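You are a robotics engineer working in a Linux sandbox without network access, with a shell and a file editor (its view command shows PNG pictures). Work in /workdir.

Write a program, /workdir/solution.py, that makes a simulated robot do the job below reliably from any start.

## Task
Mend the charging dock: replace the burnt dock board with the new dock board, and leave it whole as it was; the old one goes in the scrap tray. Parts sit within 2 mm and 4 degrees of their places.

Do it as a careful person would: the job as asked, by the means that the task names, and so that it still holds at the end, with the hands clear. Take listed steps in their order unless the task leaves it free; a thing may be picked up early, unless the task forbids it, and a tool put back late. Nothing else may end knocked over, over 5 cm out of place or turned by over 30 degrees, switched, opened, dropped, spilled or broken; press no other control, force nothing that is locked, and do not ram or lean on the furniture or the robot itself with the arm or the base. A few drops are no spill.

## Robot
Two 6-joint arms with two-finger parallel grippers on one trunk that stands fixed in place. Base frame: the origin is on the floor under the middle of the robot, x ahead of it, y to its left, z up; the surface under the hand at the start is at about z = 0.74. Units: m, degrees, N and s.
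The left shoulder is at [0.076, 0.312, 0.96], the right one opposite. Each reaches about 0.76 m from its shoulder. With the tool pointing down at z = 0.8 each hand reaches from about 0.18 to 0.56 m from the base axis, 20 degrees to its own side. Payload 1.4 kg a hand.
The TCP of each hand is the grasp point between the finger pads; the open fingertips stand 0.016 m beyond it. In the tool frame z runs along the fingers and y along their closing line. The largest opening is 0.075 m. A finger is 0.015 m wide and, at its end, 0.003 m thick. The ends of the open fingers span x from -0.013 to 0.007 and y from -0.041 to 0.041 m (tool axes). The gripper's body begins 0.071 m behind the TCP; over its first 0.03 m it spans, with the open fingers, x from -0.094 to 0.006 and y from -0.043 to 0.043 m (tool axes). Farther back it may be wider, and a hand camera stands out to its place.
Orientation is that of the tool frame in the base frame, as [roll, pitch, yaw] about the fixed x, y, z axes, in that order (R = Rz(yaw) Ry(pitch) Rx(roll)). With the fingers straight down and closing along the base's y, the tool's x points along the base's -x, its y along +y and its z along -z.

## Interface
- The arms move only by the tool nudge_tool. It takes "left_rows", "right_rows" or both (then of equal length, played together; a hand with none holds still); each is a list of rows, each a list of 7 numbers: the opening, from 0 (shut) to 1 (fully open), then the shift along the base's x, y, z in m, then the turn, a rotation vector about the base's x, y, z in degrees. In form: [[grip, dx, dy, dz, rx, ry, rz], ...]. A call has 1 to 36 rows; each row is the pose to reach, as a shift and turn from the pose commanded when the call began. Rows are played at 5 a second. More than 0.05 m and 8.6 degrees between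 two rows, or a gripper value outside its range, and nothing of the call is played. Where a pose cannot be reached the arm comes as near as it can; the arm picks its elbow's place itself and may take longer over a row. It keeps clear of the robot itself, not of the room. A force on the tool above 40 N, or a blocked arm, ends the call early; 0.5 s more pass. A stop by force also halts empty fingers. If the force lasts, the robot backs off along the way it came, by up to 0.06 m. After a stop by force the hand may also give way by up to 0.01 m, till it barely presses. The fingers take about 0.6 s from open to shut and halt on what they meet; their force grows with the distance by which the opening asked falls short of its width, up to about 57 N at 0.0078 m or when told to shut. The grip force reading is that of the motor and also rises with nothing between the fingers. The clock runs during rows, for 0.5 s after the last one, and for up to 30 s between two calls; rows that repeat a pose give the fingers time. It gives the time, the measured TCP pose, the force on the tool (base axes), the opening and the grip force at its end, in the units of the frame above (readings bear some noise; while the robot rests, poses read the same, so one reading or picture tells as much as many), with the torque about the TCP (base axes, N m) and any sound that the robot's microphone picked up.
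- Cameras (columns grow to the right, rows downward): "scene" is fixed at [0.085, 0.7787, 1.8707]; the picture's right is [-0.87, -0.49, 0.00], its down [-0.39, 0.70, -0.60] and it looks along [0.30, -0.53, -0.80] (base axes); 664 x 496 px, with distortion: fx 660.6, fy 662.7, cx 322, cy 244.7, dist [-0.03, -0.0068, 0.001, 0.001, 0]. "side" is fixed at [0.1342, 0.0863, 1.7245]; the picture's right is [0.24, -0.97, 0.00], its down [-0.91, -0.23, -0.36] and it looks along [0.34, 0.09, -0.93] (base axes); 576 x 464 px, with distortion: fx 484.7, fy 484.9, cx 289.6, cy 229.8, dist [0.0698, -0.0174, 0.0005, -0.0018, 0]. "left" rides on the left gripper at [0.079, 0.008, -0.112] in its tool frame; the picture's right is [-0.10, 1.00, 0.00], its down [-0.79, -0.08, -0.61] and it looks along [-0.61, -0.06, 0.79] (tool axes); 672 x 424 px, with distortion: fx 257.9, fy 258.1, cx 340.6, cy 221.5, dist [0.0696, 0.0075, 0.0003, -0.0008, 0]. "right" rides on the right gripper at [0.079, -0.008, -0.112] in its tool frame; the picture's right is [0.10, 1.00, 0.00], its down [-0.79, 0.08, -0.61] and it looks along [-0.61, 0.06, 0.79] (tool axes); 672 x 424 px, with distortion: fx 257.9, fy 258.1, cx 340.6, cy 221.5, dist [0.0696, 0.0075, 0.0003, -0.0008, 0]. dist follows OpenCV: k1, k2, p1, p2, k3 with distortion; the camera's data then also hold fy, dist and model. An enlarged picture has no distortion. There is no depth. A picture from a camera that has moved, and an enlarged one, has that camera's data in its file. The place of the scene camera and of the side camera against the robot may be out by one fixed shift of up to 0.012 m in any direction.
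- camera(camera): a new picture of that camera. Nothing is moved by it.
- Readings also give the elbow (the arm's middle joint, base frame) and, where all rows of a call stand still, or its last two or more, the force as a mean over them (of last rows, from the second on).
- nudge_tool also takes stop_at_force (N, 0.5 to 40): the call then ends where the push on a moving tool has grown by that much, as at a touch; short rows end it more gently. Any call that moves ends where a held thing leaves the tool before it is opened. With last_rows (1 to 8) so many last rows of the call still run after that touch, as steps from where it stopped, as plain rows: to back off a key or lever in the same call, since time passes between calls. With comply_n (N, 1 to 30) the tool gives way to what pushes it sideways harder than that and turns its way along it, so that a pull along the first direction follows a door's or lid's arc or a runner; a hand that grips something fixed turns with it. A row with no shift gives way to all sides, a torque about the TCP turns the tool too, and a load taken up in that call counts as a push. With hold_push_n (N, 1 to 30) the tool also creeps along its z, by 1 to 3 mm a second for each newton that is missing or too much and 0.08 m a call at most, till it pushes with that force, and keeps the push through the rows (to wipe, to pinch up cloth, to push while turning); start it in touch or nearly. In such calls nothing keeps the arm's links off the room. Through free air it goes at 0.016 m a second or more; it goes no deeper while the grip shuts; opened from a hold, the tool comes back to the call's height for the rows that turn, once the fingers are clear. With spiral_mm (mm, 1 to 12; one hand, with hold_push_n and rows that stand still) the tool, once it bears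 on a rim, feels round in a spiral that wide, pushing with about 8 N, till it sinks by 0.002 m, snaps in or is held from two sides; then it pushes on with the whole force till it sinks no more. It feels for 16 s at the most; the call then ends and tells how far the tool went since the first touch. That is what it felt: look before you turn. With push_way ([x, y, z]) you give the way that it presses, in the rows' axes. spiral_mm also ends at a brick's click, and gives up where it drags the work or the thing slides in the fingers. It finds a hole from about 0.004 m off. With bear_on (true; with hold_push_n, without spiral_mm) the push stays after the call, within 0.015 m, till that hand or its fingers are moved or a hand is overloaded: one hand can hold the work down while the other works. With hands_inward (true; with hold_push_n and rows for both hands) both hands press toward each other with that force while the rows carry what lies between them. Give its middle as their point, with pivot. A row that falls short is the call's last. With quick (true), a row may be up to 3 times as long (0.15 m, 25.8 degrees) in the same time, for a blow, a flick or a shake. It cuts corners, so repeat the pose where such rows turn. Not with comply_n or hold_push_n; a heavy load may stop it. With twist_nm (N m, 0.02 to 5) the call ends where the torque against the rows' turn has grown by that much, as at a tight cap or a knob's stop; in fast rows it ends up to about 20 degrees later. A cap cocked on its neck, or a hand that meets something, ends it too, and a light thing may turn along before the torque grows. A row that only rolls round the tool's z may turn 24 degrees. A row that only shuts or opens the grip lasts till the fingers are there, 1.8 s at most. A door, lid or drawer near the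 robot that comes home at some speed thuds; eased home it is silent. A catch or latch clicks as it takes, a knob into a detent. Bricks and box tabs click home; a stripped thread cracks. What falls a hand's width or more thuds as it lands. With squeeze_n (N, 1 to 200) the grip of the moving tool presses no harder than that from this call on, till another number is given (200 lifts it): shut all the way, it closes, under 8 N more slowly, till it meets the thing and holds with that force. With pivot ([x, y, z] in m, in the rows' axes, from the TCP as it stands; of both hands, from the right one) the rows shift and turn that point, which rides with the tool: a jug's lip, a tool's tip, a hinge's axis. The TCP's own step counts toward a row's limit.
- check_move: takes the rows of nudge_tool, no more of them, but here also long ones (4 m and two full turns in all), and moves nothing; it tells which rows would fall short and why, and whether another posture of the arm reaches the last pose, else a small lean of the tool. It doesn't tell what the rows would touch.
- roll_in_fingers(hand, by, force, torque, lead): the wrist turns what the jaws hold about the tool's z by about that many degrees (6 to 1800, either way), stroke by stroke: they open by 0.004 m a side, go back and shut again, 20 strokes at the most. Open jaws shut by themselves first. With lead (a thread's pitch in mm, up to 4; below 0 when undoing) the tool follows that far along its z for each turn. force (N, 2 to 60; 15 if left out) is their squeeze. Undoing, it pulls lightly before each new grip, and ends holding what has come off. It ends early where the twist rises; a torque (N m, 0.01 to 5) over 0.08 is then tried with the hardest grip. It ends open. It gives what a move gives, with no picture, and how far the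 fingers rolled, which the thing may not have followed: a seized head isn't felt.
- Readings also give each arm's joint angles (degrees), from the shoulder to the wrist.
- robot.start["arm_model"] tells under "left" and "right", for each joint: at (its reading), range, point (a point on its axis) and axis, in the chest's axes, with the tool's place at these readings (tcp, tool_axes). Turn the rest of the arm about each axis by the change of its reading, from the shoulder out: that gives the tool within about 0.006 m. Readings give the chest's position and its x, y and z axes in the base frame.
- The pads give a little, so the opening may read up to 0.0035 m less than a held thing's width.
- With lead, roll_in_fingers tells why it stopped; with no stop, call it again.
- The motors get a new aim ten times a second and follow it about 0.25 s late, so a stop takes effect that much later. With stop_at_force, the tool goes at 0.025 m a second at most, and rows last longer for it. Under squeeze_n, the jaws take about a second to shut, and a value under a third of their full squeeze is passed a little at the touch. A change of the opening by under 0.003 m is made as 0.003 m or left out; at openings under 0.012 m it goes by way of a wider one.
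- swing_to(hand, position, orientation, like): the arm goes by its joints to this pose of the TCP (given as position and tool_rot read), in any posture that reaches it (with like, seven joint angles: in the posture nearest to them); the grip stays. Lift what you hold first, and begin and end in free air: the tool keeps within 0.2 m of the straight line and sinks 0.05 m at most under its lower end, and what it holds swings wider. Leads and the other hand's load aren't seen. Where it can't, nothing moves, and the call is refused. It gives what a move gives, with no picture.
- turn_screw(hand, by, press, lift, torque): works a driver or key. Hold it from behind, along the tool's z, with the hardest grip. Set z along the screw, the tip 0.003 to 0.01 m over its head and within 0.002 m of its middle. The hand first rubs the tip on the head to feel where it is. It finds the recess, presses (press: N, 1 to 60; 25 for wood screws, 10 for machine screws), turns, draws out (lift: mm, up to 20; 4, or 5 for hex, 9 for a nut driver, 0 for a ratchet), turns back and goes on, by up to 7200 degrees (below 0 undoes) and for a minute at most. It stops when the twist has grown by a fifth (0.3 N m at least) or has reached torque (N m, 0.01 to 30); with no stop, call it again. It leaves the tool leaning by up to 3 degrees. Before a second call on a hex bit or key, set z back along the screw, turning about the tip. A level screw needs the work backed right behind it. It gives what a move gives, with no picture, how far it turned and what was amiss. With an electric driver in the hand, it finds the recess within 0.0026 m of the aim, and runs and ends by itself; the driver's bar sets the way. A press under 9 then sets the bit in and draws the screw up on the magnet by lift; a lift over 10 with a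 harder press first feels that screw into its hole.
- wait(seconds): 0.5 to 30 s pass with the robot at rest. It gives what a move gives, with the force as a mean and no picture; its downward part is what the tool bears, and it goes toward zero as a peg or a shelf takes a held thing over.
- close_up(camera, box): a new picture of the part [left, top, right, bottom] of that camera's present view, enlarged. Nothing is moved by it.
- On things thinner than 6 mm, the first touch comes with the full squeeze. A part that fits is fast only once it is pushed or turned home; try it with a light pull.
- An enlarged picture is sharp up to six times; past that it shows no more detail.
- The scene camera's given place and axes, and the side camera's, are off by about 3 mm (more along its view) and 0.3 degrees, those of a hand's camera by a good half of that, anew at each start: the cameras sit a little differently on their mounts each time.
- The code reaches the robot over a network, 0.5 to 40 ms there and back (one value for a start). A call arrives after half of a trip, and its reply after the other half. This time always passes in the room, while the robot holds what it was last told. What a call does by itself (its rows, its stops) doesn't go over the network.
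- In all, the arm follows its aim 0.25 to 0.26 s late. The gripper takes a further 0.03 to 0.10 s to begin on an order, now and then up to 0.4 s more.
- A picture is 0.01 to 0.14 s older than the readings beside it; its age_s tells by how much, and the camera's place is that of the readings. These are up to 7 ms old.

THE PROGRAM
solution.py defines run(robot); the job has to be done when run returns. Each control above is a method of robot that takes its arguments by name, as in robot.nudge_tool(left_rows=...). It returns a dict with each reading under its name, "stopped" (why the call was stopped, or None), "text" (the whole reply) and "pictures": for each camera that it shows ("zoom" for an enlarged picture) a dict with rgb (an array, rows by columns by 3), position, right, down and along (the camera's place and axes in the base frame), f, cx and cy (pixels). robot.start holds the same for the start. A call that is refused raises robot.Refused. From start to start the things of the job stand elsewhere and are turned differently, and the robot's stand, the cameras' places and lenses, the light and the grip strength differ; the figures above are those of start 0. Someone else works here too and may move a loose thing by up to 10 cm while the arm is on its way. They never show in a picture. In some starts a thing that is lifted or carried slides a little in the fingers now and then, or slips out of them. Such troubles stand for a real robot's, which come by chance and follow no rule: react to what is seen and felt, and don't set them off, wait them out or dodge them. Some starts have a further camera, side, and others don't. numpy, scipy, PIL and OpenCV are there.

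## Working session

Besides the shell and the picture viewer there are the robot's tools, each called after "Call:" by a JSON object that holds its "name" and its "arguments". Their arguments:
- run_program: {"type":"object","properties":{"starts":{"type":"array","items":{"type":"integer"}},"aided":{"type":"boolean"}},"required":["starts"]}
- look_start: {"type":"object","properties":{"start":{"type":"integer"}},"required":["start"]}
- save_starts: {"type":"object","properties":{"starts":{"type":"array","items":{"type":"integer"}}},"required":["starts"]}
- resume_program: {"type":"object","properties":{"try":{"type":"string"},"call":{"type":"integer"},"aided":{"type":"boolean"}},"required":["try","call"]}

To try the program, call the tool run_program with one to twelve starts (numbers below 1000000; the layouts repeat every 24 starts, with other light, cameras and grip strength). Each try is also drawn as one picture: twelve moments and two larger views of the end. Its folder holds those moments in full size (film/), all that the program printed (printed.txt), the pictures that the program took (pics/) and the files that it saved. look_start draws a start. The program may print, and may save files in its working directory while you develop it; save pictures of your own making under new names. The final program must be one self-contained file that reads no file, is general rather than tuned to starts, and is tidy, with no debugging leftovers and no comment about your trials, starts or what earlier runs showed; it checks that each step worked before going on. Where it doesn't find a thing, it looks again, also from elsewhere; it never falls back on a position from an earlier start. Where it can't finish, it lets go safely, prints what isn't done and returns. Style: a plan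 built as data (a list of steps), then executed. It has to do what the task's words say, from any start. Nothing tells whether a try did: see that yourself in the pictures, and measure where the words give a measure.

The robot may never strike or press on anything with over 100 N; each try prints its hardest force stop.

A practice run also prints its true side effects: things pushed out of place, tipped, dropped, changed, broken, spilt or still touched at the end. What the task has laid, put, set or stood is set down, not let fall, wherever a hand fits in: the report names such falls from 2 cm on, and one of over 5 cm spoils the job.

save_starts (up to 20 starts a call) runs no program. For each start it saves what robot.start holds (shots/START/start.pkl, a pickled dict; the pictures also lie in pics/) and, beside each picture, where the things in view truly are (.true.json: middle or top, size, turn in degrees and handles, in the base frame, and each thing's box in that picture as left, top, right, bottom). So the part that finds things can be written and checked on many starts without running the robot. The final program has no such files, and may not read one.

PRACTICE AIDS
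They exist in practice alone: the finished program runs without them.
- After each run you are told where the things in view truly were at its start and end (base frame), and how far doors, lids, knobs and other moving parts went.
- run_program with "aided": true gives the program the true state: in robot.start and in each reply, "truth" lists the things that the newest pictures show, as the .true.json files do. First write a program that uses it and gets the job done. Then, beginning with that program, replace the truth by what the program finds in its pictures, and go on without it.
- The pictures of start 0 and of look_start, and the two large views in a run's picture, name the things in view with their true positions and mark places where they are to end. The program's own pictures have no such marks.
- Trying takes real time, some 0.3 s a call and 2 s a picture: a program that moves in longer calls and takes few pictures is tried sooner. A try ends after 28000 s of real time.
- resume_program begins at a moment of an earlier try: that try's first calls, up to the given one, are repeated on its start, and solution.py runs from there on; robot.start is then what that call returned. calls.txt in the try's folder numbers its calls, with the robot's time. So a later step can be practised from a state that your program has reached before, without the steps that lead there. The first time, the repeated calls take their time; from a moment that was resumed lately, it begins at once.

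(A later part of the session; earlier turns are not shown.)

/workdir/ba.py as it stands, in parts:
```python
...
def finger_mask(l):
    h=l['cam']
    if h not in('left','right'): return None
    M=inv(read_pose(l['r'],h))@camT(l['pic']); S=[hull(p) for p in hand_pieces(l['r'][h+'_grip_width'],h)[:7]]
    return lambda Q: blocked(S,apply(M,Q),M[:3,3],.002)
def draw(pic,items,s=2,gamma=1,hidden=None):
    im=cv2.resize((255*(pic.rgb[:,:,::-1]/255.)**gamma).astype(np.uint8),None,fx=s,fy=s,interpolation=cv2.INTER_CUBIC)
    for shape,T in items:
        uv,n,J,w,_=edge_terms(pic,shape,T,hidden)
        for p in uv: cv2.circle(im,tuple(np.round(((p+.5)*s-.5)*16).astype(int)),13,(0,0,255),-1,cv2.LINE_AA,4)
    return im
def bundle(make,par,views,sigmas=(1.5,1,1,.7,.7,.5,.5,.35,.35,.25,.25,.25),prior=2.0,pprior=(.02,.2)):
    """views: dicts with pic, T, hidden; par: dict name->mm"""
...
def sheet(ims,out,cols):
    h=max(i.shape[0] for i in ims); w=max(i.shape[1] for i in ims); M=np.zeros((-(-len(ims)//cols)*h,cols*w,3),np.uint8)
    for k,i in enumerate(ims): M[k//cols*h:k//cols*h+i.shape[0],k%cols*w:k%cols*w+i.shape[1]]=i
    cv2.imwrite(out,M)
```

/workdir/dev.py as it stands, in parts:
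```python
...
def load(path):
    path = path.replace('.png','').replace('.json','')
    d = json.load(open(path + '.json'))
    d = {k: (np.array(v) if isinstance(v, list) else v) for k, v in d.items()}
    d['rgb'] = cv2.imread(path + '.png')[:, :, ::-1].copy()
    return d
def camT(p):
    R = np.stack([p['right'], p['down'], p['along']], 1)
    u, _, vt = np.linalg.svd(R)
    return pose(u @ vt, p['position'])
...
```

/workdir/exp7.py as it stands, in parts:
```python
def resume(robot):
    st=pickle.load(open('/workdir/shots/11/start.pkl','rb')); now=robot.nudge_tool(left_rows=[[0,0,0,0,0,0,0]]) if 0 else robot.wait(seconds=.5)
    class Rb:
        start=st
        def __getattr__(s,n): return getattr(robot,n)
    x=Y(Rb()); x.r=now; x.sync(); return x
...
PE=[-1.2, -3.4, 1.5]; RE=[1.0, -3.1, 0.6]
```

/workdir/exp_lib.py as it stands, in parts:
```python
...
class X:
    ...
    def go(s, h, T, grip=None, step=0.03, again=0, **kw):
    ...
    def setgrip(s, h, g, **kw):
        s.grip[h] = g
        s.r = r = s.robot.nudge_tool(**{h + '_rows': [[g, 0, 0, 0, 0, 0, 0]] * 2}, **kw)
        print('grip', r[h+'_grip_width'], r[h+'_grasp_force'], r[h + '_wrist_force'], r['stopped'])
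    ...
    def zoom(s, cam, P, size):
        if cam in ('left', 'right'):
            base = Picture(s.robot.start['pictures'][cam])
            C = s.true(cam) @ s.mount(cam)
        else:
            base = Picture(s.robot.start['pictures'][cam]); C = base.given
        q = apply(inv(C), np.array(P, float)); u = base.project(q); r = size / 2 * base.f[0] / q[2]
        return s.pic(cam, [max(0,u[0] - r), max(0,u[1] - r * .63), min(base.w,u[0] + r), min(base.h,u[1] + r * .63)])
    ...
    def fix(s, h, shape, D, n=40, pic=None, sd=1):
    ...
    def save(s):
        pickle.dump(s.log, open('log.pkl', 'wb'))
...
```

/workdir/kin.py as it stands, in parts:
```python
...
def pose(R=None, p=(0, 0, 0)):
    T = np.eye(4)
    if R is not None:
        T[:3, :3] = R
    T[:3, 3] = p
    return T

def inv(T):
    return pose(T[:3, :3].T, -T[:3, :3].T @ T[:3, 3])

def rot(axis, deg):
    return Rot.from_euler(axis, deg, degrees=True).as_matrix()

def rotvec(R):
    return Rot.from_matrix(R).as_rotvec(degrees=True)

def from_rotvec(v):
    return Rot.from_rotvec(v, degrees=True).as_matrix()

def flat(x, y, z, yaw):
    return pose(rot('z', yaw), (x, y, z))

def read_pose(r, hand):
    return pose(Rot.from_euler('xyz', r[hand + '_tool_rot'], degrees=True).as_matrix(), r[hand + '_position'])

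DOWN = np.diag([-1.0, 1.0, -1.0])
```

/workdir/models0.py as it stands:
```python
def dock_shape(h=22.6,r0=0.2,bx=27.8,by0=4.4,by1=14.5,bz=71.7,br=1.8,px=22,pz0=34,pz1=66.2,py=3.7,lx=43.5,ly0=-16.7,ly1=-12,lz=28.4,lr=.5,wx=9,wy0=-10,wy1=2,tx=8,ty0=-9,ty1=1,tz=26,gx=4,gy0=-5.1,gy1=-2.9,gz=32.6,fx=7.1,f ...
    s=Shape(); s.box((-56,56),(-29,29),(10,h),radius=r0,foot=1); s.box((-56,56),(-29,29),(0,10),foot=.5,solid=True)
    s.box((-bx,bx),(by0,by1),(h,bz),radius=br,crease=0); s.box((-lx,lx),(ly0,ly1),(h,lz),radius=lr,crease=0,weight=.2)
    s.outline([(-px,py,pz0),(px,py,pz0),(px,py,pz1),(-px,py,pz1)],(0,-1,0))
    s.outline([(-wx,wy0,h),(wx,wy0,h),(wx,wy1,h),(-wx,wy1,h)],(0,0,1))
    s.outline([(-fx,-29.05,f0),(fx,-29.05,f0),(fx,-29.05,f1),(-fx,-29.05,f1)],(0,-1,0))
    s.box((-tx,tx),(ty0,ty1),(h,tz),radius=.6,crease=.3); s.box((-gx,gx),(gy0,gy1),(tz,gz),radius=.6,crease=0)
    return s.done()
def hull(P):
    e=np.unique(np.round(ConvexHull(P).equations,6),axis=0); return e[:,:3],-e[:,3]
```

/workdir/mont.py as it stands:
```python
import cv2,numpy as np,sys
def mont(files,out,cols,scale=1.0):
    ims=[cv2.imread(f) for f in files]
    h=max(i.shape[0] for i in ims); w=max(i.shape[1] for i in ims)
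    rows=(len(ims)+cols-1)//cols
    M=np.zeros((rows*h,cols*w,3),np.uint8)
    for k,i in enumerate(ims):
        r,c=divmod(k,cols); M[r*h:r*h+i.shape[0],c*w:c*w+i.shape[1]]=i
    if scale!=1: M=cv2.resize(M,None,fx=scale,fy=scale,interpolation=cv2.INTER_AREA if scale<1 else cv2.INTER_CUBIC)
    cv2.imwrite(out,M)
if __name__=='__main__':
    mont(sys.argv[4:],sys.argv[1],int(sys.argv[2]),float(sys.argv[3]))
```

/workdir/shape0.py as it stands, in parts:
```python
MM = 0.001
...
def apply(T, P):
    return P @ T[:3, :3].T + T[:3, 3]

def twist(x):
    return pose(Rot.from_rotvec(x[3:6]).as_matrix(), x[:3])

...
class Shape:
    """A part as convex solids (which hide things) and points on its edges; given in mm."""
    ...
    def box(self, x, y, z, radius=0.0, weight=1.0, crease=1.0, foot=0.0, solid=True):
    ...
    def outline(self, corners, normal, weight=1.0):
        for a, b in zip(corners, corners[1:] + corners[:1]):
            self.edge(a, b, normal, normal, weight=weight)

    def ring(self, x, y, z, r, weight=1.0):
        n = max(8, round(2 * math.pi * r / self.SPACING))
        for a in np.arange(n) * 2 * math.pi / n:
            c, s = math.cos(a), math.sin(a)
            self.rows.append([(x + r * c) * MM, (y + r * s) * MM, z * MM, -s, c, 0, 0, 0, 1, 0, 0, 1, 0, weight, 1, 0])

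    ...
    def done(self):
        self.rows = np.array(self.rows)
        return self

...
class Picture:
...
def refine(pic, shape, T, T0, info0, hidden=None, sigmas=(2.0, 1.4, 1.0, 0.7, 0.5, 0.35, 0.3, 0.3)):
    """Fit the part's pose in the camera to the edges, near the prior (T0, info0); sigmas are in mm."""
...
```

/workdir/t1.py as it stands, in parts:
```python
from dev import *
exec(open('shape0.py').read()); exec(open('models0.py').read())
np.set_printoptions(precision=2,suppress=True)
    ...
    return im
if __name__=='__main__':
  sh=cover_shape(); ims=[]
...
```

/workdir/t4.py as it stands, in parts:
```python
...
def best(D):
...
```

View /workdir/v/a.png

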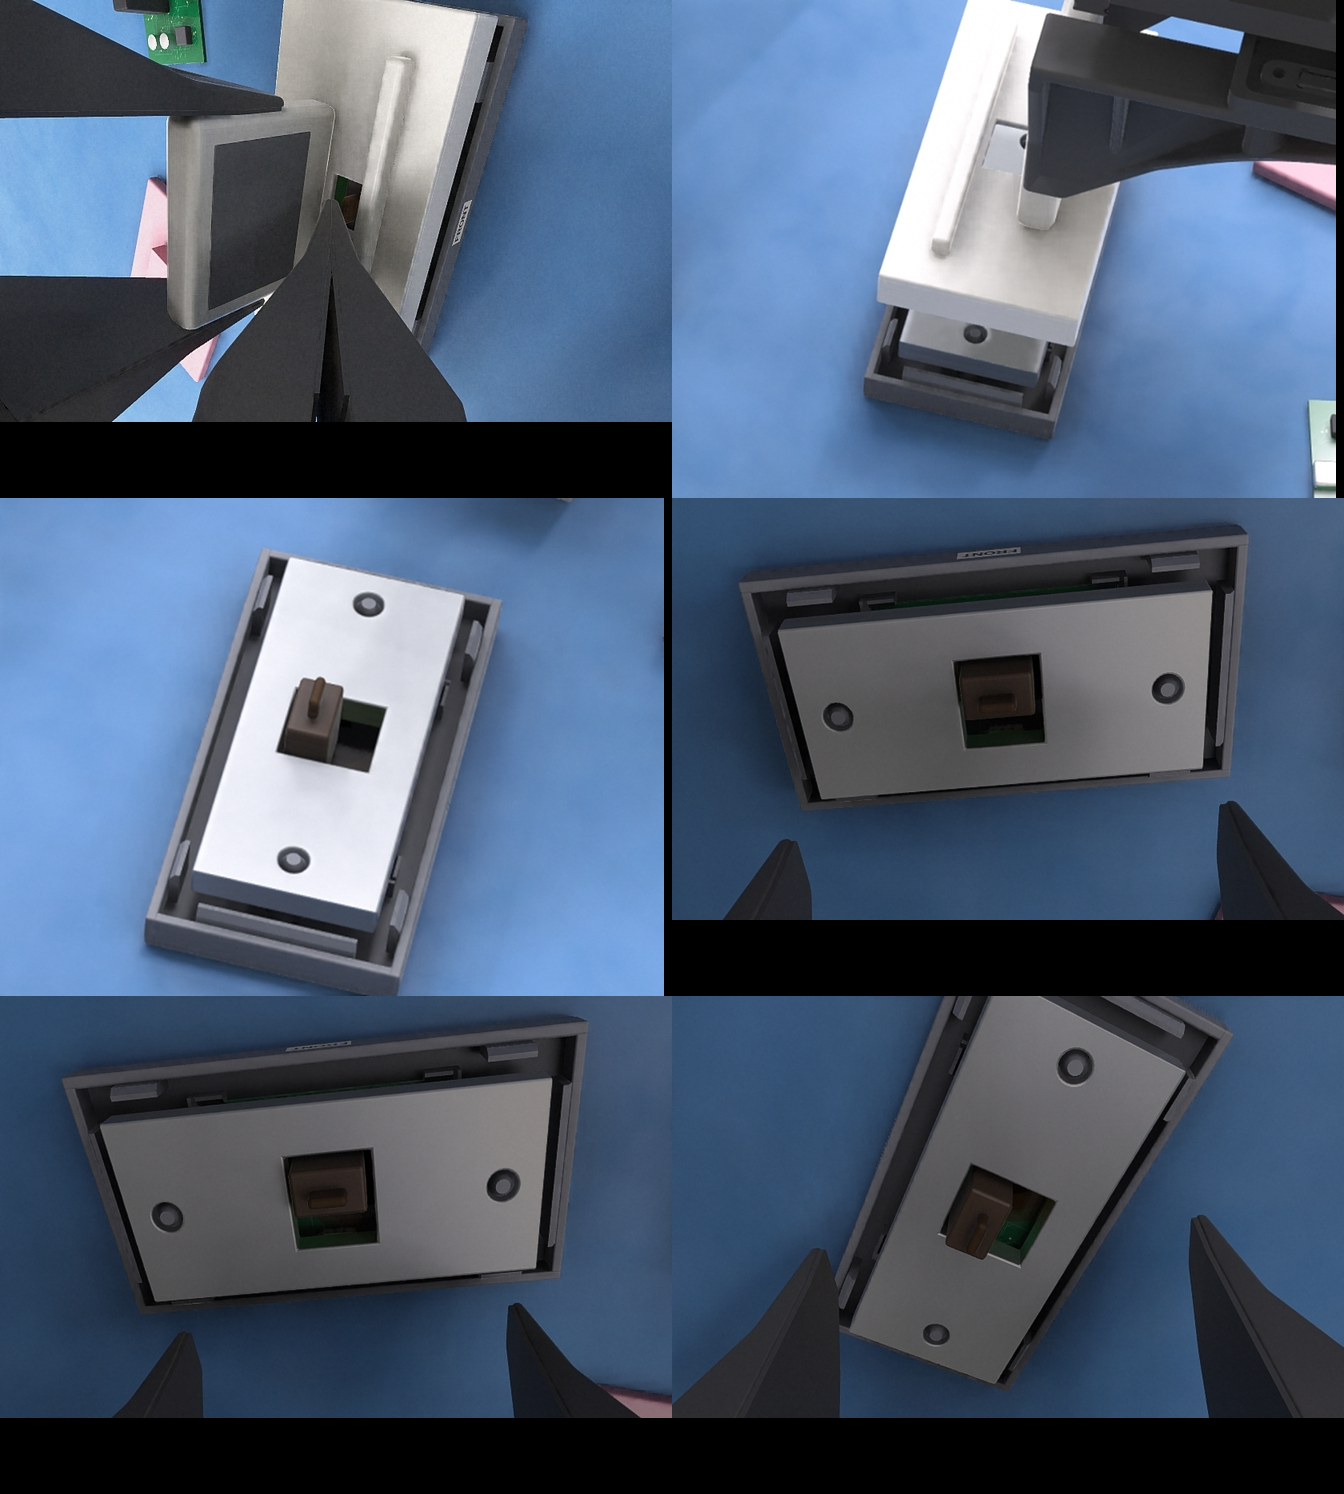

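```bash
cd /workdir && python3 - <<'E'
import pickle
L=pickle.load(open('runs/011_start11/log.pkl','rb'))
print([(i,l['cam']) for i,l in enumerate(L)]); print([t for t in L[-1]['truth'] if 'weight' in t['name']])
E
cat >> models0.py <<'E'
def weight_shape(wx=48,wy=20,z0=12,z1=18,hx=10,hy=11,px=38,pr=3.5):
    s=Shape(); s.box((-wx,wx),(-wy,wy),(z0,z1),foot=.5)
    s.outline([(-hx,-hy,z1),(hx,-hy,z1),(hx,hy,z1),(-hx,hy,z1)],(0,0,1))
    for a in (-1,1): s.ring(a*px,0,z1,pr)
    s.box((-56,56),(-29,29),(0,10),foot=.5)
    return s.done()
E
cat > b2.py <<'E'
from ba import *
exec(open('models0.py').read())
import inspect
def defaults(f): return {k:v.default for k,v in inspect.signature(f).parameters.items()}
rng=np.random.default_rng(0)
def locate(sh,l,T0,n=30,sd=(.003,.03),hid=None):
    pic=Picture(l['pic']); hid=finger_mask(l); best=None
    for i in range(n):
        o=refine(pic,sh,T0@twist(rng.normal(size=6)*np.repeat(sd,3)*(i>0)),T0,np.diag(1/np.repeat([.02,3*sd[1]],3)**2),hid,sigmas=(4,3,2,1.4,1,.7,.5,.4)[i%3:])
        if best is None or o[2]>best[2]: best=o
    print(round(best[2],2),end=' '); return dict(pic=pic,T=best[0],hidden=hid,l=l)
if __name__=='__main__':
  L=pickle.load(open('runs/011_start11/log.pkl','rb')); D=flat(.432,.142,.74,-69); sh=weight_shape(); V=[]
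  for l in L[6:]:
    c=read_pose(l['r'],'left'); t=pose(from_rotvec([1,-3.1,.6])@c[:3,:3],c[:3,3]+np.array([-1.2,-3.4,1.5])*MM)
    V.append(locate(sh,l,inv(t@inv(c)@camT(l['pic']))@D,15,(.002,.01)))
  for l in L[4:5]: V.append(locate(sh,l,inv(camT(l['pic']))@D,60,(.008,.005)))
  p=bundle(weight_shape,defaults(weight_shape),V); sh=weight_shape(**p)
  sheet([draw(v['pic'],[(sh,v['T'])],1,.7,v['hidden']) for v in V[1::2]],'v/a.png',2)
  for v in V[:-1]:
    c=read_pose(v['l']['r'],'left'); t=D@inv(v['T'])@inv(camT(v['l']['pic']))@c; print((t[:3,3]-c[:3,3])*1000,rotvec(t[:3,:3]@c[:3,:3].T))
  pickle.dump([(v['l'],v['T']) for v in V],open('weightviews.pkl','wb'))
E
python3 b2.py
```

```text
[(0, 'right'), (1, 'right'), (2, 'left'), (3, 'scene'), (4, 'scene'), (5, 'side'), (6, 'left'), (7, 'left'), (8, 'left'), (9, 'left'), (10, 'left')]
[{'name': 'steel weight', 'centre': [0.432, 0.142, 0.755], 'size': [0.094, 0.042, 0.008], 'yaw': -69.0, 'tilt': 0, 'foot_top_z': [0.751, 0.759]}]
0.4 0.42 0.48 0.45 0.52 0.52 q [0.46 0.34 0.59 0.65 0.63 0.29]
wx=47.59(0.06), wy=21.05(0.03), z0=12.39(0.22), z1=19.01(0.09), hx=9.68(0.05), hy=10.70(0.05), px=38.20(0.08), pr=3.49(0.05)
[-7.29 -3.58  3.65] [ 2.07 -7.21  0.77]
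[-12.49  -5.32  10.1 ] [ 2.98 -8.8   0.97]
[-0.65 -2.69  1.97] [ 0.92 -3.69  0.74]
[-0.86 -0.87  1.67] [ 0.74 -3.7   1.03]
[-0.83 -2.49  3.08] [ 1.27 -3.37  0.61]
```

```bash
cd /workdir && sed -i 's/wx=48,wy=20,z0=12,z1=18,hx=10,hy=11,px=38,pr=3.5/wx=47,wy=21,z0=11,z1=19,hx=9.6,hy=10.6,px=38,pr=3.5/' models0.py && python3 b2.py
python3 - <<'E'
s=open('/workdir/exp7.py').read()
open('/workdir/exp_lib3.py','w').write(s[:s.index('def run')]+s[s.index('PE='):])
E
cat > exp8.py <<'E'
def run(robot):
    x=resume(robot); h,k='left','right'; x.grip={h:1,k:0}
    x.pe[h]=np.array(PE)*MM; x.Re[h]=from_rotvec(RE)
    D=flat(.432,.142,.74,-69); G = rot('z', 90) @ DOWN; mid=D[:3,3]+(0,0,.015); sh=weight_shape()
    W=rot('z',90)@G; W=rot('z',0)@DOWN
    W=rot('z',180)@DOWN
    x.go(h,D@pose(W,(0,0,.06)),.75,again=1); x.fix(h,sh,D,20,x.zoom(h,mid,.2),.3)
    x.go(h,D@pose(W,(0,0,.04)),again=1,step=.01); x.fix(h,sh,D,6,x.zoom(h,mid,.2),.2)
    x.go(h,D@pose(W,(0,0,.029)),again=2,step=.01); x.fix(h,sh,D,3,x.zoom(h,mid,.2),.2)
    x.setgrip(h,0); x.fix(h,sh,D,3,x.zoom(h,mid,.2),.2)
    x.go(h,D@pose(W,(0,0,.045)),step=.005); x.zoom(h,mid,.2)
    x.go(h,D@pose(W,(0,0,.065)),step=.01); x.zoom(h,mid,.2); x.zoom('scene',mid,.2)
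    P=flat(.30,.19,.729,-85)
    x.go(h,P@pose(W,(0,0,.076))); x.go(h,P@pose(W,(0,0,.034)),again=1,step=.01); x.zoom(h,P[:3,3],.2); x.go(h,P@pose(W,(0,0,.026)),step=.004)
    x.setgrip(h,.8); x.go(h,P@pose(W,(0,0,.12))); x.zoom(h,P[:3,3],.2)
    x.zoom('scene',mid,.15); x.zoom('side',mid,.15)
    for a,p in ((0,(0,0,.06)),(0,(0,.04,.06)),(90,(0,0,.06)),(-60,(0,0,.06))):
        x.go(h,D@pose(rot('z',a)@G,p),1); x.zoom(h,mid,.15)
    x.go(h,D@pose(G,(0,-.004,.07)),.5,again=1); x.go(h,D@pose(G,(0,-.004,.028)),again=2,step=.01); x.zoom(h,mid,.15)
    x.setgrip(h,0,squeeze_n=20); x.zoom(h,mid,.15)
    x.go(h,D@pose(G,(0,-.004,.045)),step=.005); x.zoom(h,mid,.15)
    x.go(h,D@pose(G,(0,.03,.07))); x.zoom(h,mid,.15)
    P=flat(.45,.03,.736,-90)
    x.go(h,P@pose(G,(0,0,.07))); x.go(h,P@pose(G,(0,0,.032)),step=.01,again=1); x.go(h,P@pose(G,(0,0,.025)),step=.004)
    x.setgrip(h,1); x.go(h,P@pose(G,(0,0,.08))); x.zoom(h,P[:3,3],.12)
    for a,p in ((0,(0,0,.05)),(0,(0,.05,.06)),(90,(0,0,.05)),(-60,(0,0,.05))):
        x.go(h,D@pose(rot('z',a)@G,p),1); x.zoom(h,mid,.15)
    x.zoom(h,apply(D,np.array([-.028,0,.005])),.07)
    N=flat(.564,.145,.74,123)
    for a in (0,80,-80):
        x.go(h,pose(rot('y',-20)@rot('z',a)@DOWN,(.545,.145,.80))); x.zoom(h,N[:3,3]+(0,0,.01),.09)
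    x.go(h,pose(DOWN,(.25,.45,1.0)))
    for c in ('scene','side'):
        x.pic(c)
        for p in (mid,N[:3,3],(.30,.19,.74),(.39,.294,.76),(.505,.27,.74),(.525,-.22,.75),(.325,.05,.78)): x.zoom(c,p,.2)
    x.save()
E
cat kin.py shape0.py arm.py hand0.py models0.py exp_lib.py exp_lib2.py exp_lib3.py exp8.py > solution.py; tail -1 runs/011_start11/calls.txt
```

```text
0.73 0.67 0.71 0.77 0.74 0.71 q [0.78 0.79 0.78 0.75 0.77 0.66]
wx=47.14(0.03), wy=21.01(0.02), z0=11.88(0.12), z1=19.40(0.06), hx=9.60(0.04), hy=10.66(0.04), px=38.15(0.05), pr=3.51(0.04)
[ 0.21 -1.23  2.03] [ 0.98 -3.46  0.96]
[ 0.09 -0.57  2.04] [ 0.9 -3.3  1. ]
[-0.43 -2.67  1.83] [ 0.93 -3.43  0.78]
[-0.55 -0.79  1.91] [ 0.72 -3.28  1.05]
[-0.38 -2.8   3.4 ] [ 1.24 -3.    0.63]
68 78.3 s close_up
```

Call:
{"name": "resume_program", "arguments": {"try": "011_start11", "call": 68, "aided": true}}

```text
start 11: the program ran to its end; ended at 156 s after 87 calls; force stops 0; side effects: dock burnt is still touched; dock weight is still touched; picture: runs/012_start11/film.png
truly, at the start (base frame, m): dock base middle [0.431, 0.141, 0.75], turned -69.0 degrees; new dock board middle [0.564, 0.145, 0.754], turned 123.0 degrees; dock cover middle [0.431, 0.141, 0.781], turned -69.0 degrees; burnt dock board middle [0.431, 0.141, 0.759], turned -69.0 degrees; dock scrap top [0.525, -0.22, 0.744], turned -93.0 degrees; rubber stamp middle [0.325, 0.05, 0.779], turned -86.0 degrees; board rest middle [0.505, 0.27, 0.747], turned -86.0 degrees; scrap tray middle [0.525, -0.22, 0.754], turned -93.0 degrees
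truly, at the end (base frame, m): dock base middle [0.467, 0.229, 0.75], turned -53.0 degrees; new dock board middle [0.564, 0.145, 0.754], turned 123.0 degrees; steel weight middle [0.265, 0.481, 0.99], turned -88.0 degrees; dock cover middle [0.382, 0.309, 0.771], turned -62.0 degrees; burnt dock board middle [0.266, 0.48, 0.996], turned -88.0 degrees; dock scrap top [0.525, -0.22, 0.744], turned -93.0 degrees; scrap tray middle [0.525, -0.22, 0.754], turned -93.0 degrees; board rest middle [0.523, 0.29, 0.747], turned -79.0 degrees; rubber stamp middle [0.325, 0.05, 0.779], turned -86.0 degrees
.9, -0.8] 0.0603 0.2 None []
go left 11 err [3.3 3.  3.9] [-0.3 -0.9  0.8] F [1.3, 0.6, -0.6] 0.0751 0.1 None []
go left 2 err [-1.8 -3.3  0.3] [ 0.1  0.3 -0.2] F [-2.9, 0.7, -0.2] 0.0751 0.1 None []
go left 13 err [ 5.3  4.6 -3.2] [-0.7  0.2 -8.9] F [0.8, 0.1, -0.2] 0.0751 0.0 None ['left hand out of reach, approached as far as the arm can: row 13 (row 13: joint 6 at its end (1 is at the shoulder); short by 0.005 m and 8.0 degrees)']
go left 21 err [-0.  -1.3  1. ] [0.1 0.4 0.9] F [-0.2, -0.3, -0.1] 0.0751 0.0 None []
go left 9 err [-0.5 -1.1 -0.9] [-0.2  0.1 -1.3] F [0.9, -0.3, -0.9] 0.038 0.1 None []
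go left 1 err [ 0.4 -0.   0.7] [ 0.2 -0.1  0.5] F [-0.4, -0.2, -0.7] 0.038 0.1 None []
go left 5 err [ 2.4 -0.1 11.6] [-0.  -0.4  0.5] F [-0.1, 0.1, 6.7] 0.038 0.9 None []
go left 2 err [ 2.  -0.6 11.3] [-0.1 -0.4 -0. ] F [-0.2, -0.2, 8.7] 0.038 0.7 None []
go left 2 err [ 1.8 -0.6 10.8] [-0.1 -0.3 -0.1] F [-1.8, 0.7, 14.0] 0.038 0.4 None []
grip 0.0151 15.6 [-0.3, 0.5, 14.0] None
go left 2 err [ 0.2  1.4 -6. ] [-0.3  0.  -0. ] F [1.4, 0.1, 11.7] 0.0151 15.6 None []
go left 2 err [-21.7  -4.6 -28.2] [ 0.4  3.9 -0.3] F [-1.1, -0.4, -2.0] 0.0151 16.0 None []
go left 5 err [16.8  6.8 -3.8] [-0.6 -3.   0.9] F [2.4, -0.9, -2.7] 0.0151 16.0 None []
go left 4 err [ 9.4  2.9 22.2] [-0.3 -2.   0.2] F [0.0, 0.6, 3.7] 0.0154 16.8 None []
go left 3 err [ 7.8  1.7 20.7] [-0.1 -1.7  0. ] F [0.2, 2.9, 9.5] 0.0154 16.8 None []
go left 8 err [ 6.3 -0.5 26.1] [-0.  -1.2 -0.2] F [-1.4, 4.2, 18.1] 0.0154 16.8 None []
grip 0.0748 0.2 [0.7, -1.3, 17.0] None
go left 2 err [ -7.6 -12.7 -33.1] [-2.   0.6 -0.4] F [1.8, -5.1, 7.8] 0.0745 0.1 None []
go left 5 err [  8.8  -5.1 -10.3] [-2.5  1.1  0.4] F [0.2, -6.6, 7.0] 0.0742 0.0 None []
go left 2 err [-23.6  28.5 -18.9] [4.9 5.2 1.1] F [-3.0, -0.5, -0.4] 0.0748 0.0 None []
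go left 13 err [ 3.2 15.1 -7.2] [ 0.9  2.9 -7.8] F [0.9, 0.5, -1.9] 0.0748 0.1 None ['left hand out of reach, approached as far as the arm can: row 13 (row 13: joint 6 at its end (1 is at the shoulder); short by 0.006 m and 7.0 degrees)']
go left 21 err [-0.4 -3.3 -0.5] [0.6 1.9 0.5] F [-0.5, 1.0, -2.7] 0.0748 0.0 None []
go left 7 err [-5.5 -3.2  1.5] [ 0.2  1.4 -1. ] F [-3.9, 1.2, -2.1] 0.0748 0.1 None []
go left 12 err [-0.5  4.1 -6. ] [2.8 2.3 0.5] F [-1.5, 0.6, -2.1] 0.0751 0.6 None []
go left 23 err [-1.   0.6 -1.9] [-0.4  5.   1. ] F [-2.6, 0.1, -2.7] 0.0748 0.0 None []
go left 16 err [ 9.8 -3.7  9.6] [ 1.9 -0.  -0.3] F [-0.9, -0.9, -4.1] 0.0748 0.0 None []
```

```bash
cd /workdir && head -22 runs/012_start11/printed.txt | cut -c1-200; python3 mont.py v/a.png 3 .66 $(ls runs/012_start11/pics/*_zoom.png | sed -n '2,13p')
```

```text
go left 5 err [0.1 1.7 0.2] [-0.3  0.3 -9.1] F [1.3, -0.3, -0.1] 0.056 0.0 None ['left hand out of reach, approached as far as the arm can: row 4 (row 4: joint 6 at its end (1 is at the shoulder); sho
go left 2 err [0.  1.3 0.6] [-0.4  0.2 -9. ] F [3.1, -0.6, -0.6] 0.056 0.1 None ['left hand out of reach, approached as far as the arm can: row 1 (row 1: joint 6 at its end (1 is at the shoulder); sho
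fix q 0.73 pe [ 0.8 -1.4  3.1] Re [ 1.5 -3.   0.7] tips [ 4.4  1.9 46.2 -6.5  3.6 46.3]
go left 3 err [ 2.7  4.9 21.8] [ 0.1  0.3 -8.6] F [0.7, -0.3, 0.1] 0.056 0.1 None ['left hand out of reach, approached as far as the arm can: row 1 (row 1: joint 6 at its end (1 is at the shoulder); s
go left 3 err [ 2.6  5.2 20.8] [-0.   0.2 -8.4] F [-0.7, -0.7, -0.3] 0.056 0.0 None ['left hand out of reach, approached as far as the arm can: row 1 (row 1: joint 6 at its end (1 is at the shoulder);
fix q 0.73 pe [ 0.5 -2.3  3.5] Re [ 1.4 -3.1  0.7] tips [ 3.6  2.6 45.1 -7.3  4.2 45.2]
go left 4 err [ 4.1  4.9 32. ] [-0.2 -0.1 -8.2] F [0.5, -0.5, -0.4] 0.056 0.1 None ['left hand out of reach, approached as far as the arm can: row 1 (row 1: joint 6 at its end (1 is at the shoulder); 
go left 4 err [ 4.3  5.4 31.3] [-0.4 -0.2 -8. ] F [0.0, -0.4, 0.4] 0.056 0.1 None ['left hand out of reach, approached as far as the arm can: row 1 (row 1: joint 6 at its end (1 is at the shoulder); s
go left 4 err [ 4.5  6.4 29.7] [-0.6 -0.2 -7.7] F [0.2, 0.0, 0.1] 0.056 0.1 None ['left hand out of reach, approached as far as the arm can: row 1 (row 1: joint 6 at its end (1 is at the shoulder); sh
fix q 0.73 pe [ 0.3 -2.2  3.8] Re [ 1.5 -3.   0.7] tips [ 2.4  5.4 43.  -8.5  6.9 42.9]
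grip 0.0 38.9 [-0.9, 0.1, 0.5] None
fix q 0.55 pe [-0.7  1.4  3.5] Re [ 1.1 -3.   0.8] tips [ -2.3   5.   41.8 -13.2   6.5  41.7]
go left 4 err [ 2.3 10.9 12.8] [-1.  -0.  -7.5] F [0.1, -0.1, 0.9] 0.0 38.8 None ['left hand out of reach, approached as far as the arm can: row 1 (row 1: joint 6 at its end (1 is at the shoulder); sh
go left 2 err [ 2.9 11.8 -7.3] [-1.  -0.  -7.4] F [0.0, 0.2, 0.0] 0.0 38.9 None ['left hand out of reach, approached as far as the arm can: row 1 (row 1: joint 6 at its end (1 is at the shoulder); sho
go left 5 err [ 0.8 -0.4 -1.2] [-0.1  0.4  0.7] F [0.6, -0.5, 0.5] 0.0 38.8 None []
go left 5 err [-2.   0.3  0.6] [-0.2  0.  -0.4] F [-0.5, 0.5, 0.4] 0.0 39.0 None []
go left 1 err [-0.7  0.1 -0.6] [-0.1 -0.1 -0.4] F [-0.4, -0.2, 0.4] 0.0 39.0 None []
go left 2 err [0.5 0.8 2.6] [-0.2 -0.1  0. ] F [-1.7, 0.3, 7.0] 0.0 39.3 None []
grip 0.0597 0.1 [-5.4, 0.5, 12.3] None
go left 4 err [ 23.2   1.  -11.2] [ 0.8 -5.5  0.5] F [-1.1, 0.9, -0.8] 0.0603 0.2 None []
go left 11 err [3.3 3.  3.9] [-0.3 -0.9  0.8] F [1.3, 0.6, -0.6] 0.0751 0.1 None []
go left 2 err [-1.8 -3.3  0.3] [ 0.1  0.3 -0.2] F [-2.9, 0.7, -0.2] 0.0751 0.1 None []
```

View /workdir/v/a.png

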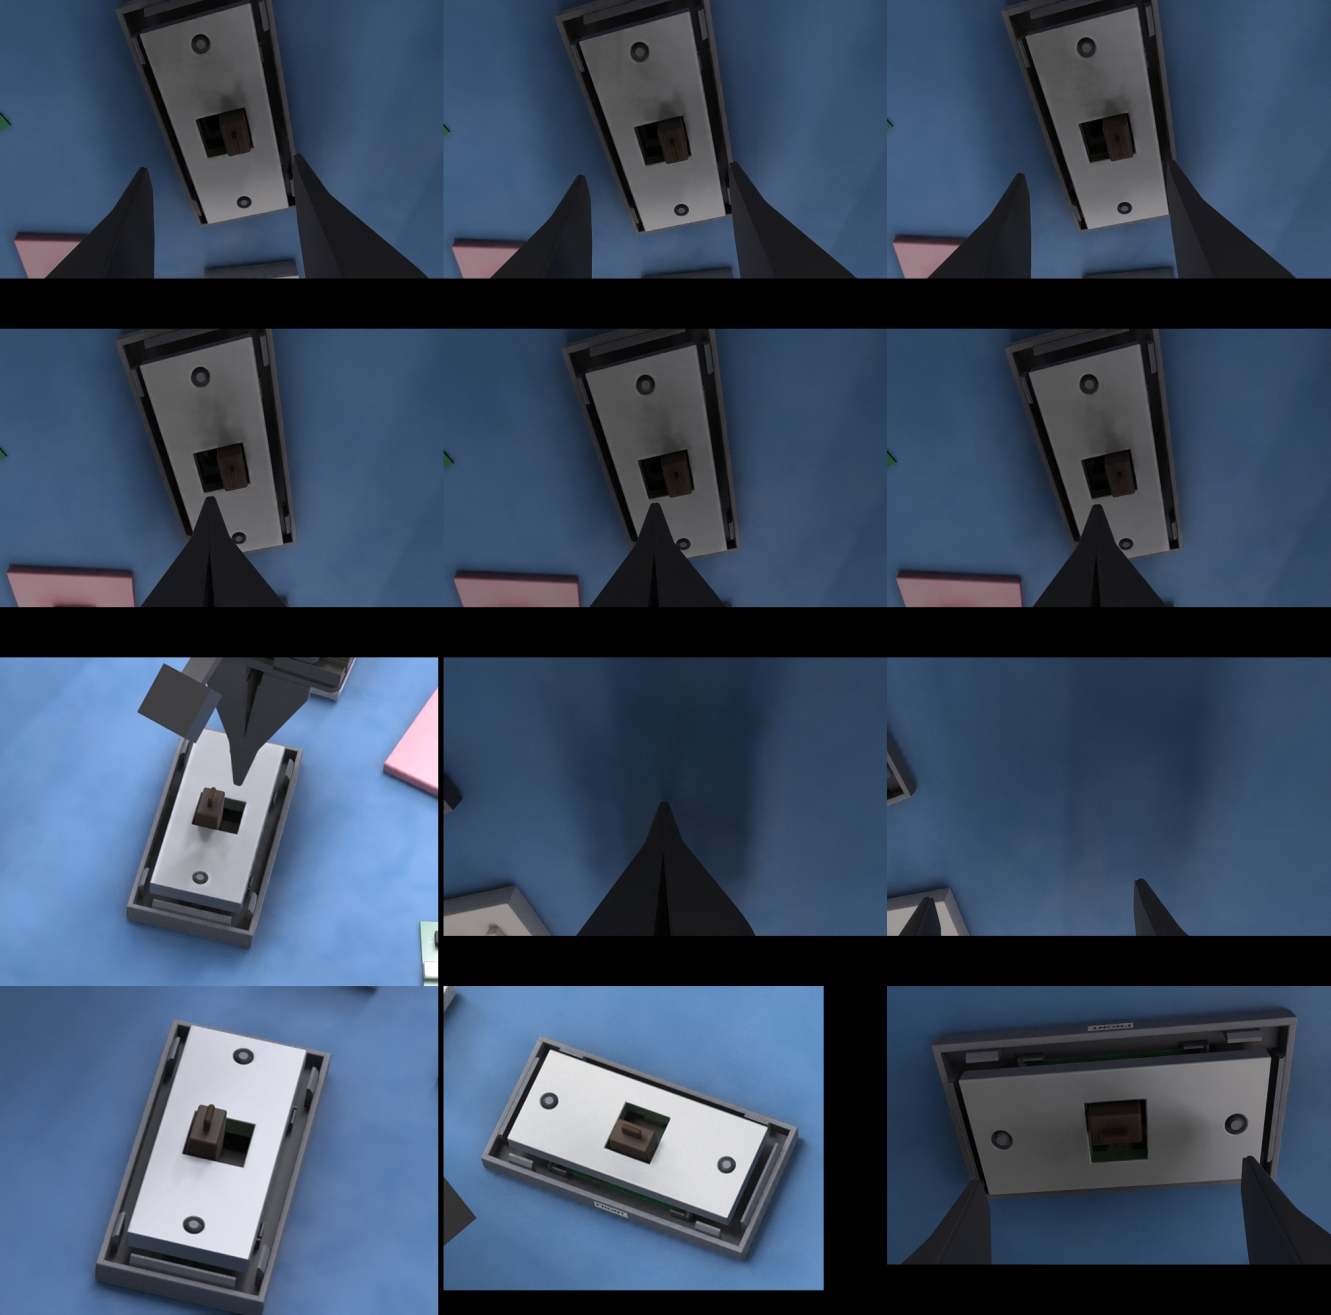

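```bash
cd /workdir && sed -i "s/^    W=rot('z',180)@DOWN/    W=DOWN/; s/P=flat(.30,.19,.729,-85)/P=flat(.315,.17,.729,-60)/; s/(90,(0,0,.06)),(-60,(0,0,.06))/(60,(0,0,.06)),(-90,(0,0,.06))/; s/(90,(0,0,.05)),(-60,(0,0,.05))/(60,(0,0,.05)),(-90,(0,0,.05))/; s/(.30,.19,.74)/(.315,.17,.74)/" exp8.py && cat kin.py shape0.py arm.py hand0.py models0.py exp_lib.py exp_lib2.py exp_lib3.py exp8.py > solution.py
```

```text
(no output)
```

Call:
{"name": "resume_program", "arguments": {"try": "011_start11", "call": 68, "aided": true}}

```text
start 11: the program ran to its end; ended at 158 s after 87 calls; force stops 0; side effects: none; picture: runs/013_start11/film.png
truly, at the start (base frame, m): dock base middle [0.431, 0.141, 0.75], turned -69.0 degrees; new dock board middle [0.564, 0.145, 0.754], turned 123.0 degrees; dock cover middle [0.431, 0.141, 0.781], turned -69.0 degrees; burnt dock board middle [0.431, 0.141, 0.759], turned -69.0 degrees; dock scrap top [0.525, -0.22, 0.744], turned -93.0 degrees; rubber stamp middle [0.325, 0.05, 0.779], turned -86.0 degrees; board rest middle [0.505, 0.27, 0.747], turned -86.0 degrees; scrap tray middle [0.525, -0.22, 0.754], turned -93.0 degrees
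truly, at the end (base frame, m): dock base middle [0.426, 0.146, 0.75], turned -69.0 degrees; new dock board middle [0.564, 0.145, 0.754], turned 123.0 degrees; steel weight middle [0.313, 0.169, 0.744], turned -60.0 degrees; dock cover middle [0.39, 0.294, 0.771], turned -76.0 degrees; burnt dock board middle [0.451, 0.034, 0.754], turned -90.0 degrees; dock scrap top [0.525, -0.22, 0.744], turned -93.0 degrees; scrap tray middle [0.525, -0.22, 0.754], turned -93.0 degrees; board rest middle [0.505, 0.27, 0.747], turned -86.0 degrees; rubber stamp middle [0.325, 0.05, 0.779], turned -86.0 degrees
[-0.4 -0.7  0. ] F [-1.7, 0.7, -1.9] 0.0418 52.6 None []
go left 1 err [-2.   1.3 -1.1] [ 0.3 -0.   0.1] F [0.3, -0.8, -3.0] 0.0418 52.9 None []
go left 2 err [-0.7 -0.2  3.8] [ 0.5  0.3 -0.1] F [0.5, -0.4, 0.6] 0.0418 53.1 None []
grip 0.0597 0.2 [-0.5, 0.0, 0.0] None
go left 3 err [-2.1 -0.4 -5. ] [-0.3  0.5  0.1] F [0.6, -0.8, -0.7] 0.0597 0.1 None []
go left 12 err [ 0.8 -1.6  3.8] [-0.1 -0.4 -0.3] F [-1.6, 1.5, -0.5] 0.0748 0.1 None []
go left 2 err [-1.1 -1.3  0.2] [-0.   0.1  0.1] F [-2.4, 1.1, -0.1] 0.0748 0.1 None []
go left 9 err [ 2.2  2.2 -3.3] [0.2 0.5 0. ] F [-0.4, 1.1, -0.4] 0.0748 0.3 None []
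go left 22 err [-0.4  0.5  0.4] [0.  0.6 0.5] F [1.8, -0.2, -0.6] 0.0748 0.1 None []
go left 13 err [-0.7 -2.   0.8] [ 0.2  0.1 -0.8] F [2.2, -0.9, 0.2] 0.0377 0.0 None []
go left 1 err [-0.4  0.6 -0.6] [ 0.1  0.3 -0.2] F [0.7, 0.5, -0.4] 0.0377 0.0 None []
go left 5 err [ 3.3 -1.5  5.2] [-0.2 -0.8  0.2] F [0.4, 0.5, 0.3] 0.0377 0.1 None []
go left 1 err [ 0.3 -0.3 -0.3] [ 0.1 -0.1  0.2] F [-0.9, -0.4, -0.8] 0.0377 0.4 None []
go left 1 err [-0.   0.1 -0.7] [0.  0.  0.3] F [-1.7, -0.6, 0.7] 0.0377 0.5 None []
grip 0.0293 16.1 [0.9, 0.4, 0.4] None
go left 4 err [-4.   2.1 -6.9] [0.2 0.9 0.1] F [0.3, -0.7, -1.0] 0.0293 15.9 None []
go left 2 err [ 0.6 -0.9  6.3] [-0.3 -0.7  0.1] F [-2.2, 1.0, -1.0] 0.0293 16.2 None []
go left 5 err [2.3 1.8 0.7] [ 0.1 -0.2  0.2] F [-0.9, -0.2, 0.1] 0.0293 15.5 None []
go left 4 err [ 0.2  1.4 -3.1] [ 0.1  0.3 -0.1] F [-0.5, 0.1, 1.0] 0.0293 15.7 None []
go left 1 err [-1.3 -0.1 -1.4] [ 0.2  0.5 -0.3] F [0.6, 0.0, 0.6] 0.0293 16.4 None []
go left 2 err [ 0.2 -0.   3.7] [-0.1 -0.1 -0.1] F [1.2, -0.4, 1.2] 0.0293 16.1 None []
grip 0.0748 0.0 [-0.6, 0.1, 0.3] None
go left 2 err [-3.2  0.8 -6.1] [ 0.1  0.4 -0.1] F [-1.6, 0.9, -0.1] 0.0748 0.1 None []
go left 4 err [ 3.1 -1.   2.3] [ 0.  -0.3 -0.3] F [0.9, -0.4, 0.1] 0.0748 0.0 None []
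go left 2 err [-0.4 -1.1  3.8] [ 0.  -0.6  0.6] F [-2.1, 1.0, 0.5] 0.0748 0.1 None []
go left 9 err [ 0.1  2.2 -3.3] [-0.2  0.8 -0.5] F [0.9, -0.3, 0.4] 0.0748 0.1 None []
go left 22 err [-1.3 -1.7  0.1] [0.1 0.8 0.7] F [0.9, -0.5, -0.4] 0.0748 0.1 None []
go left 11 err [-0.6 -0.7  3.1] [ 0.5 -0.3 -1. ] F [-3.0, 0.6, 0.1] 0.0748 0.0 None []
go left 12 err [ 0.5 -0.5 -4. ] [0.2 0.4 0.1] F [-1.6, 0.2, 0.6] 0.0748 0.1 None []
go left 23 err [ 1.7  3.5 -0.5] [-0.1  0.7  1. ] F [-1.1, 1.4, 0.5] 0.0748 0.1 None []
go left 16 err [-0.6 -1.4  2.2] [ 0.7 -0.1 -0.3] F [0.5, -0.7, 0.3] 0.0748 0.0 None []
```

```bash
cd /workdir && head -16 runs/013_start11/printed.txt | cut -c1-130; python3 mont.py v/a.png 3 .66 $(ls runs/013_start11/pics/*_zoom.png | sed -n '5,10p;13p;15p;17,20p')
```

```text
go left 22 err [ 0.5  1.7 -0.1] [0.2 0.4 1. ] F [1.0, 0.5, 0.5] 0.056 0.1 None []
go left 1 err [-1.3  0.7 -0.3] [ 0.1  0.4 -0.2] F [-1.2, -0.1, 0.1] 0.056 0.0 None []
fix q 0.68 pe [ 1.  -0.2  2.9] Re [ 0.6 -2.6  1. ] tips [-10.3   2.   45.1   0.7   2.   45.1]
go left 3 err [ 2.4 -2.4  4.8] [-0.9 -0.6 -0.4] F [1.1, -0.3, 0.2] 0.056 0.1 None []
go left 1 err [-0.5 -0.4 -1.3] [-0.   0.1 -0. ] F [-0.8, 0.0, -0.2] 0.056 0.0 None []
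fix q 0.67 pe [ 0.4 -0.9  3.4] Re [ 0.4 -2.6  1. ] tips [-6.2 -1.4 23.2  4.8 -1.4 23.2]
go left 2 err [0.3 0.6 1.3] [-0.  -0.3  0. ] F [0.5, -0.6, 0.5] 0.056 0.1 None []
go left 1 err [ 0.  -0.2 -0.1] [-0.  -0.3 -0.2] F [0.2, 0.7, 0.5] 0.056 0.0 None []
go left 1 err [-0.2  0.3 -0.2] [0.4 0.4 0. ] F [-0.4, 0.6, 1.0] 0.056 0.1 None []
fix q 0.67 pe [ 0.6 -1.   3.4] Re [ 0.8 -2.6  0.8] tips [-7.5  0.  12.9  3.5  0.  12.7]
grip 0.0418 53.0 [-0.8, 0.4, 1.0] None
fix q 0.61 pe [ 0.8 -0.2  3.2] Re [ 0.6 -2.4  0.8] tips [-7.4  0.9 12.8  3.6  0.9 12.6]
go left 4 err [-2.3  1.9 -9.3] [ 0.5  0.7 -0.1] F [0.1, -0.2, -3.0] 0.0418 53.1 None []
go left 3 err [-3.2  0.6 -4. ] [-0.2  0.8  0. ] F [-1.2, -0.2, -2.7] 0.0418 53.3 None []
go left 4 err [ 3.6 -1.3  7.4] [-0.3 -0.2  0. ] F [0.7, 0.0, -1.9] 0.0418 52.6 None []
go left 5 err [-0.2 -0.1  2.1] [-0.4 -0.7  0. ] F [-1.7, 0.7, -1.9] 0.0418 52.6 None []
```

View /workdir/v/a.png

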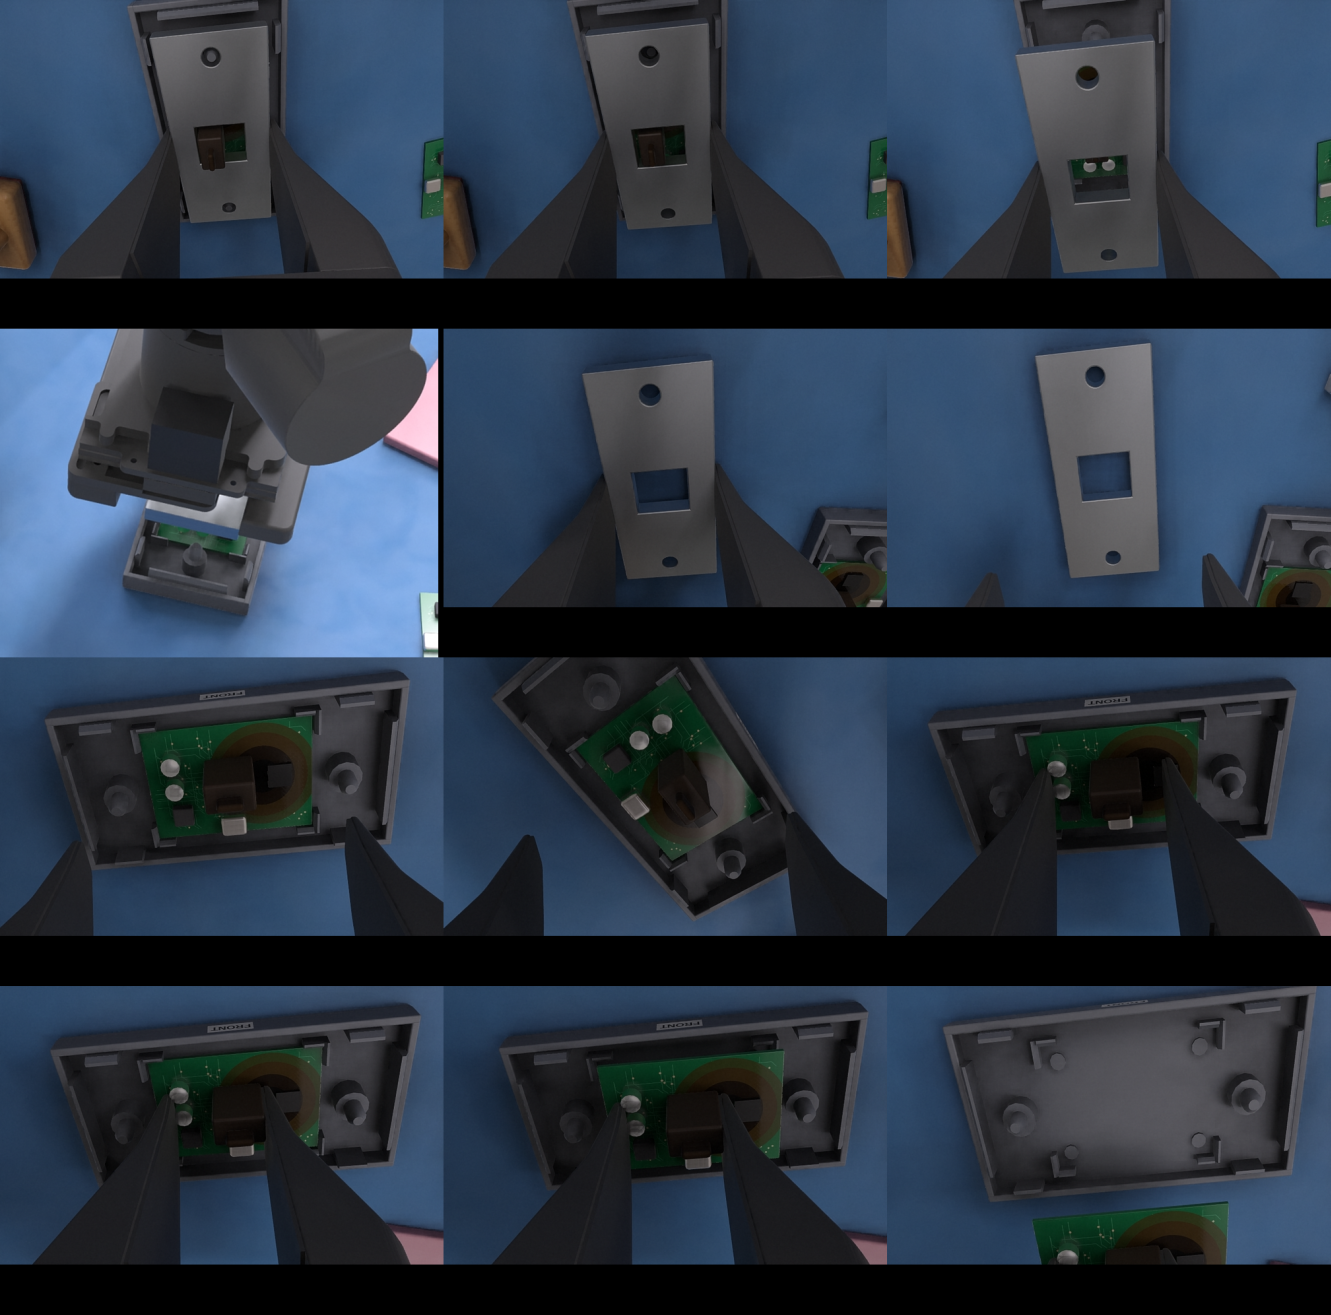

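```bash
cd /workdir && python3 mont.py v/a.png 2 1 $(ls runs/013_start11/pics/*_zoom.png | sed -n '22p;24p;25p;27,29p')
```

```text
(no output)
```

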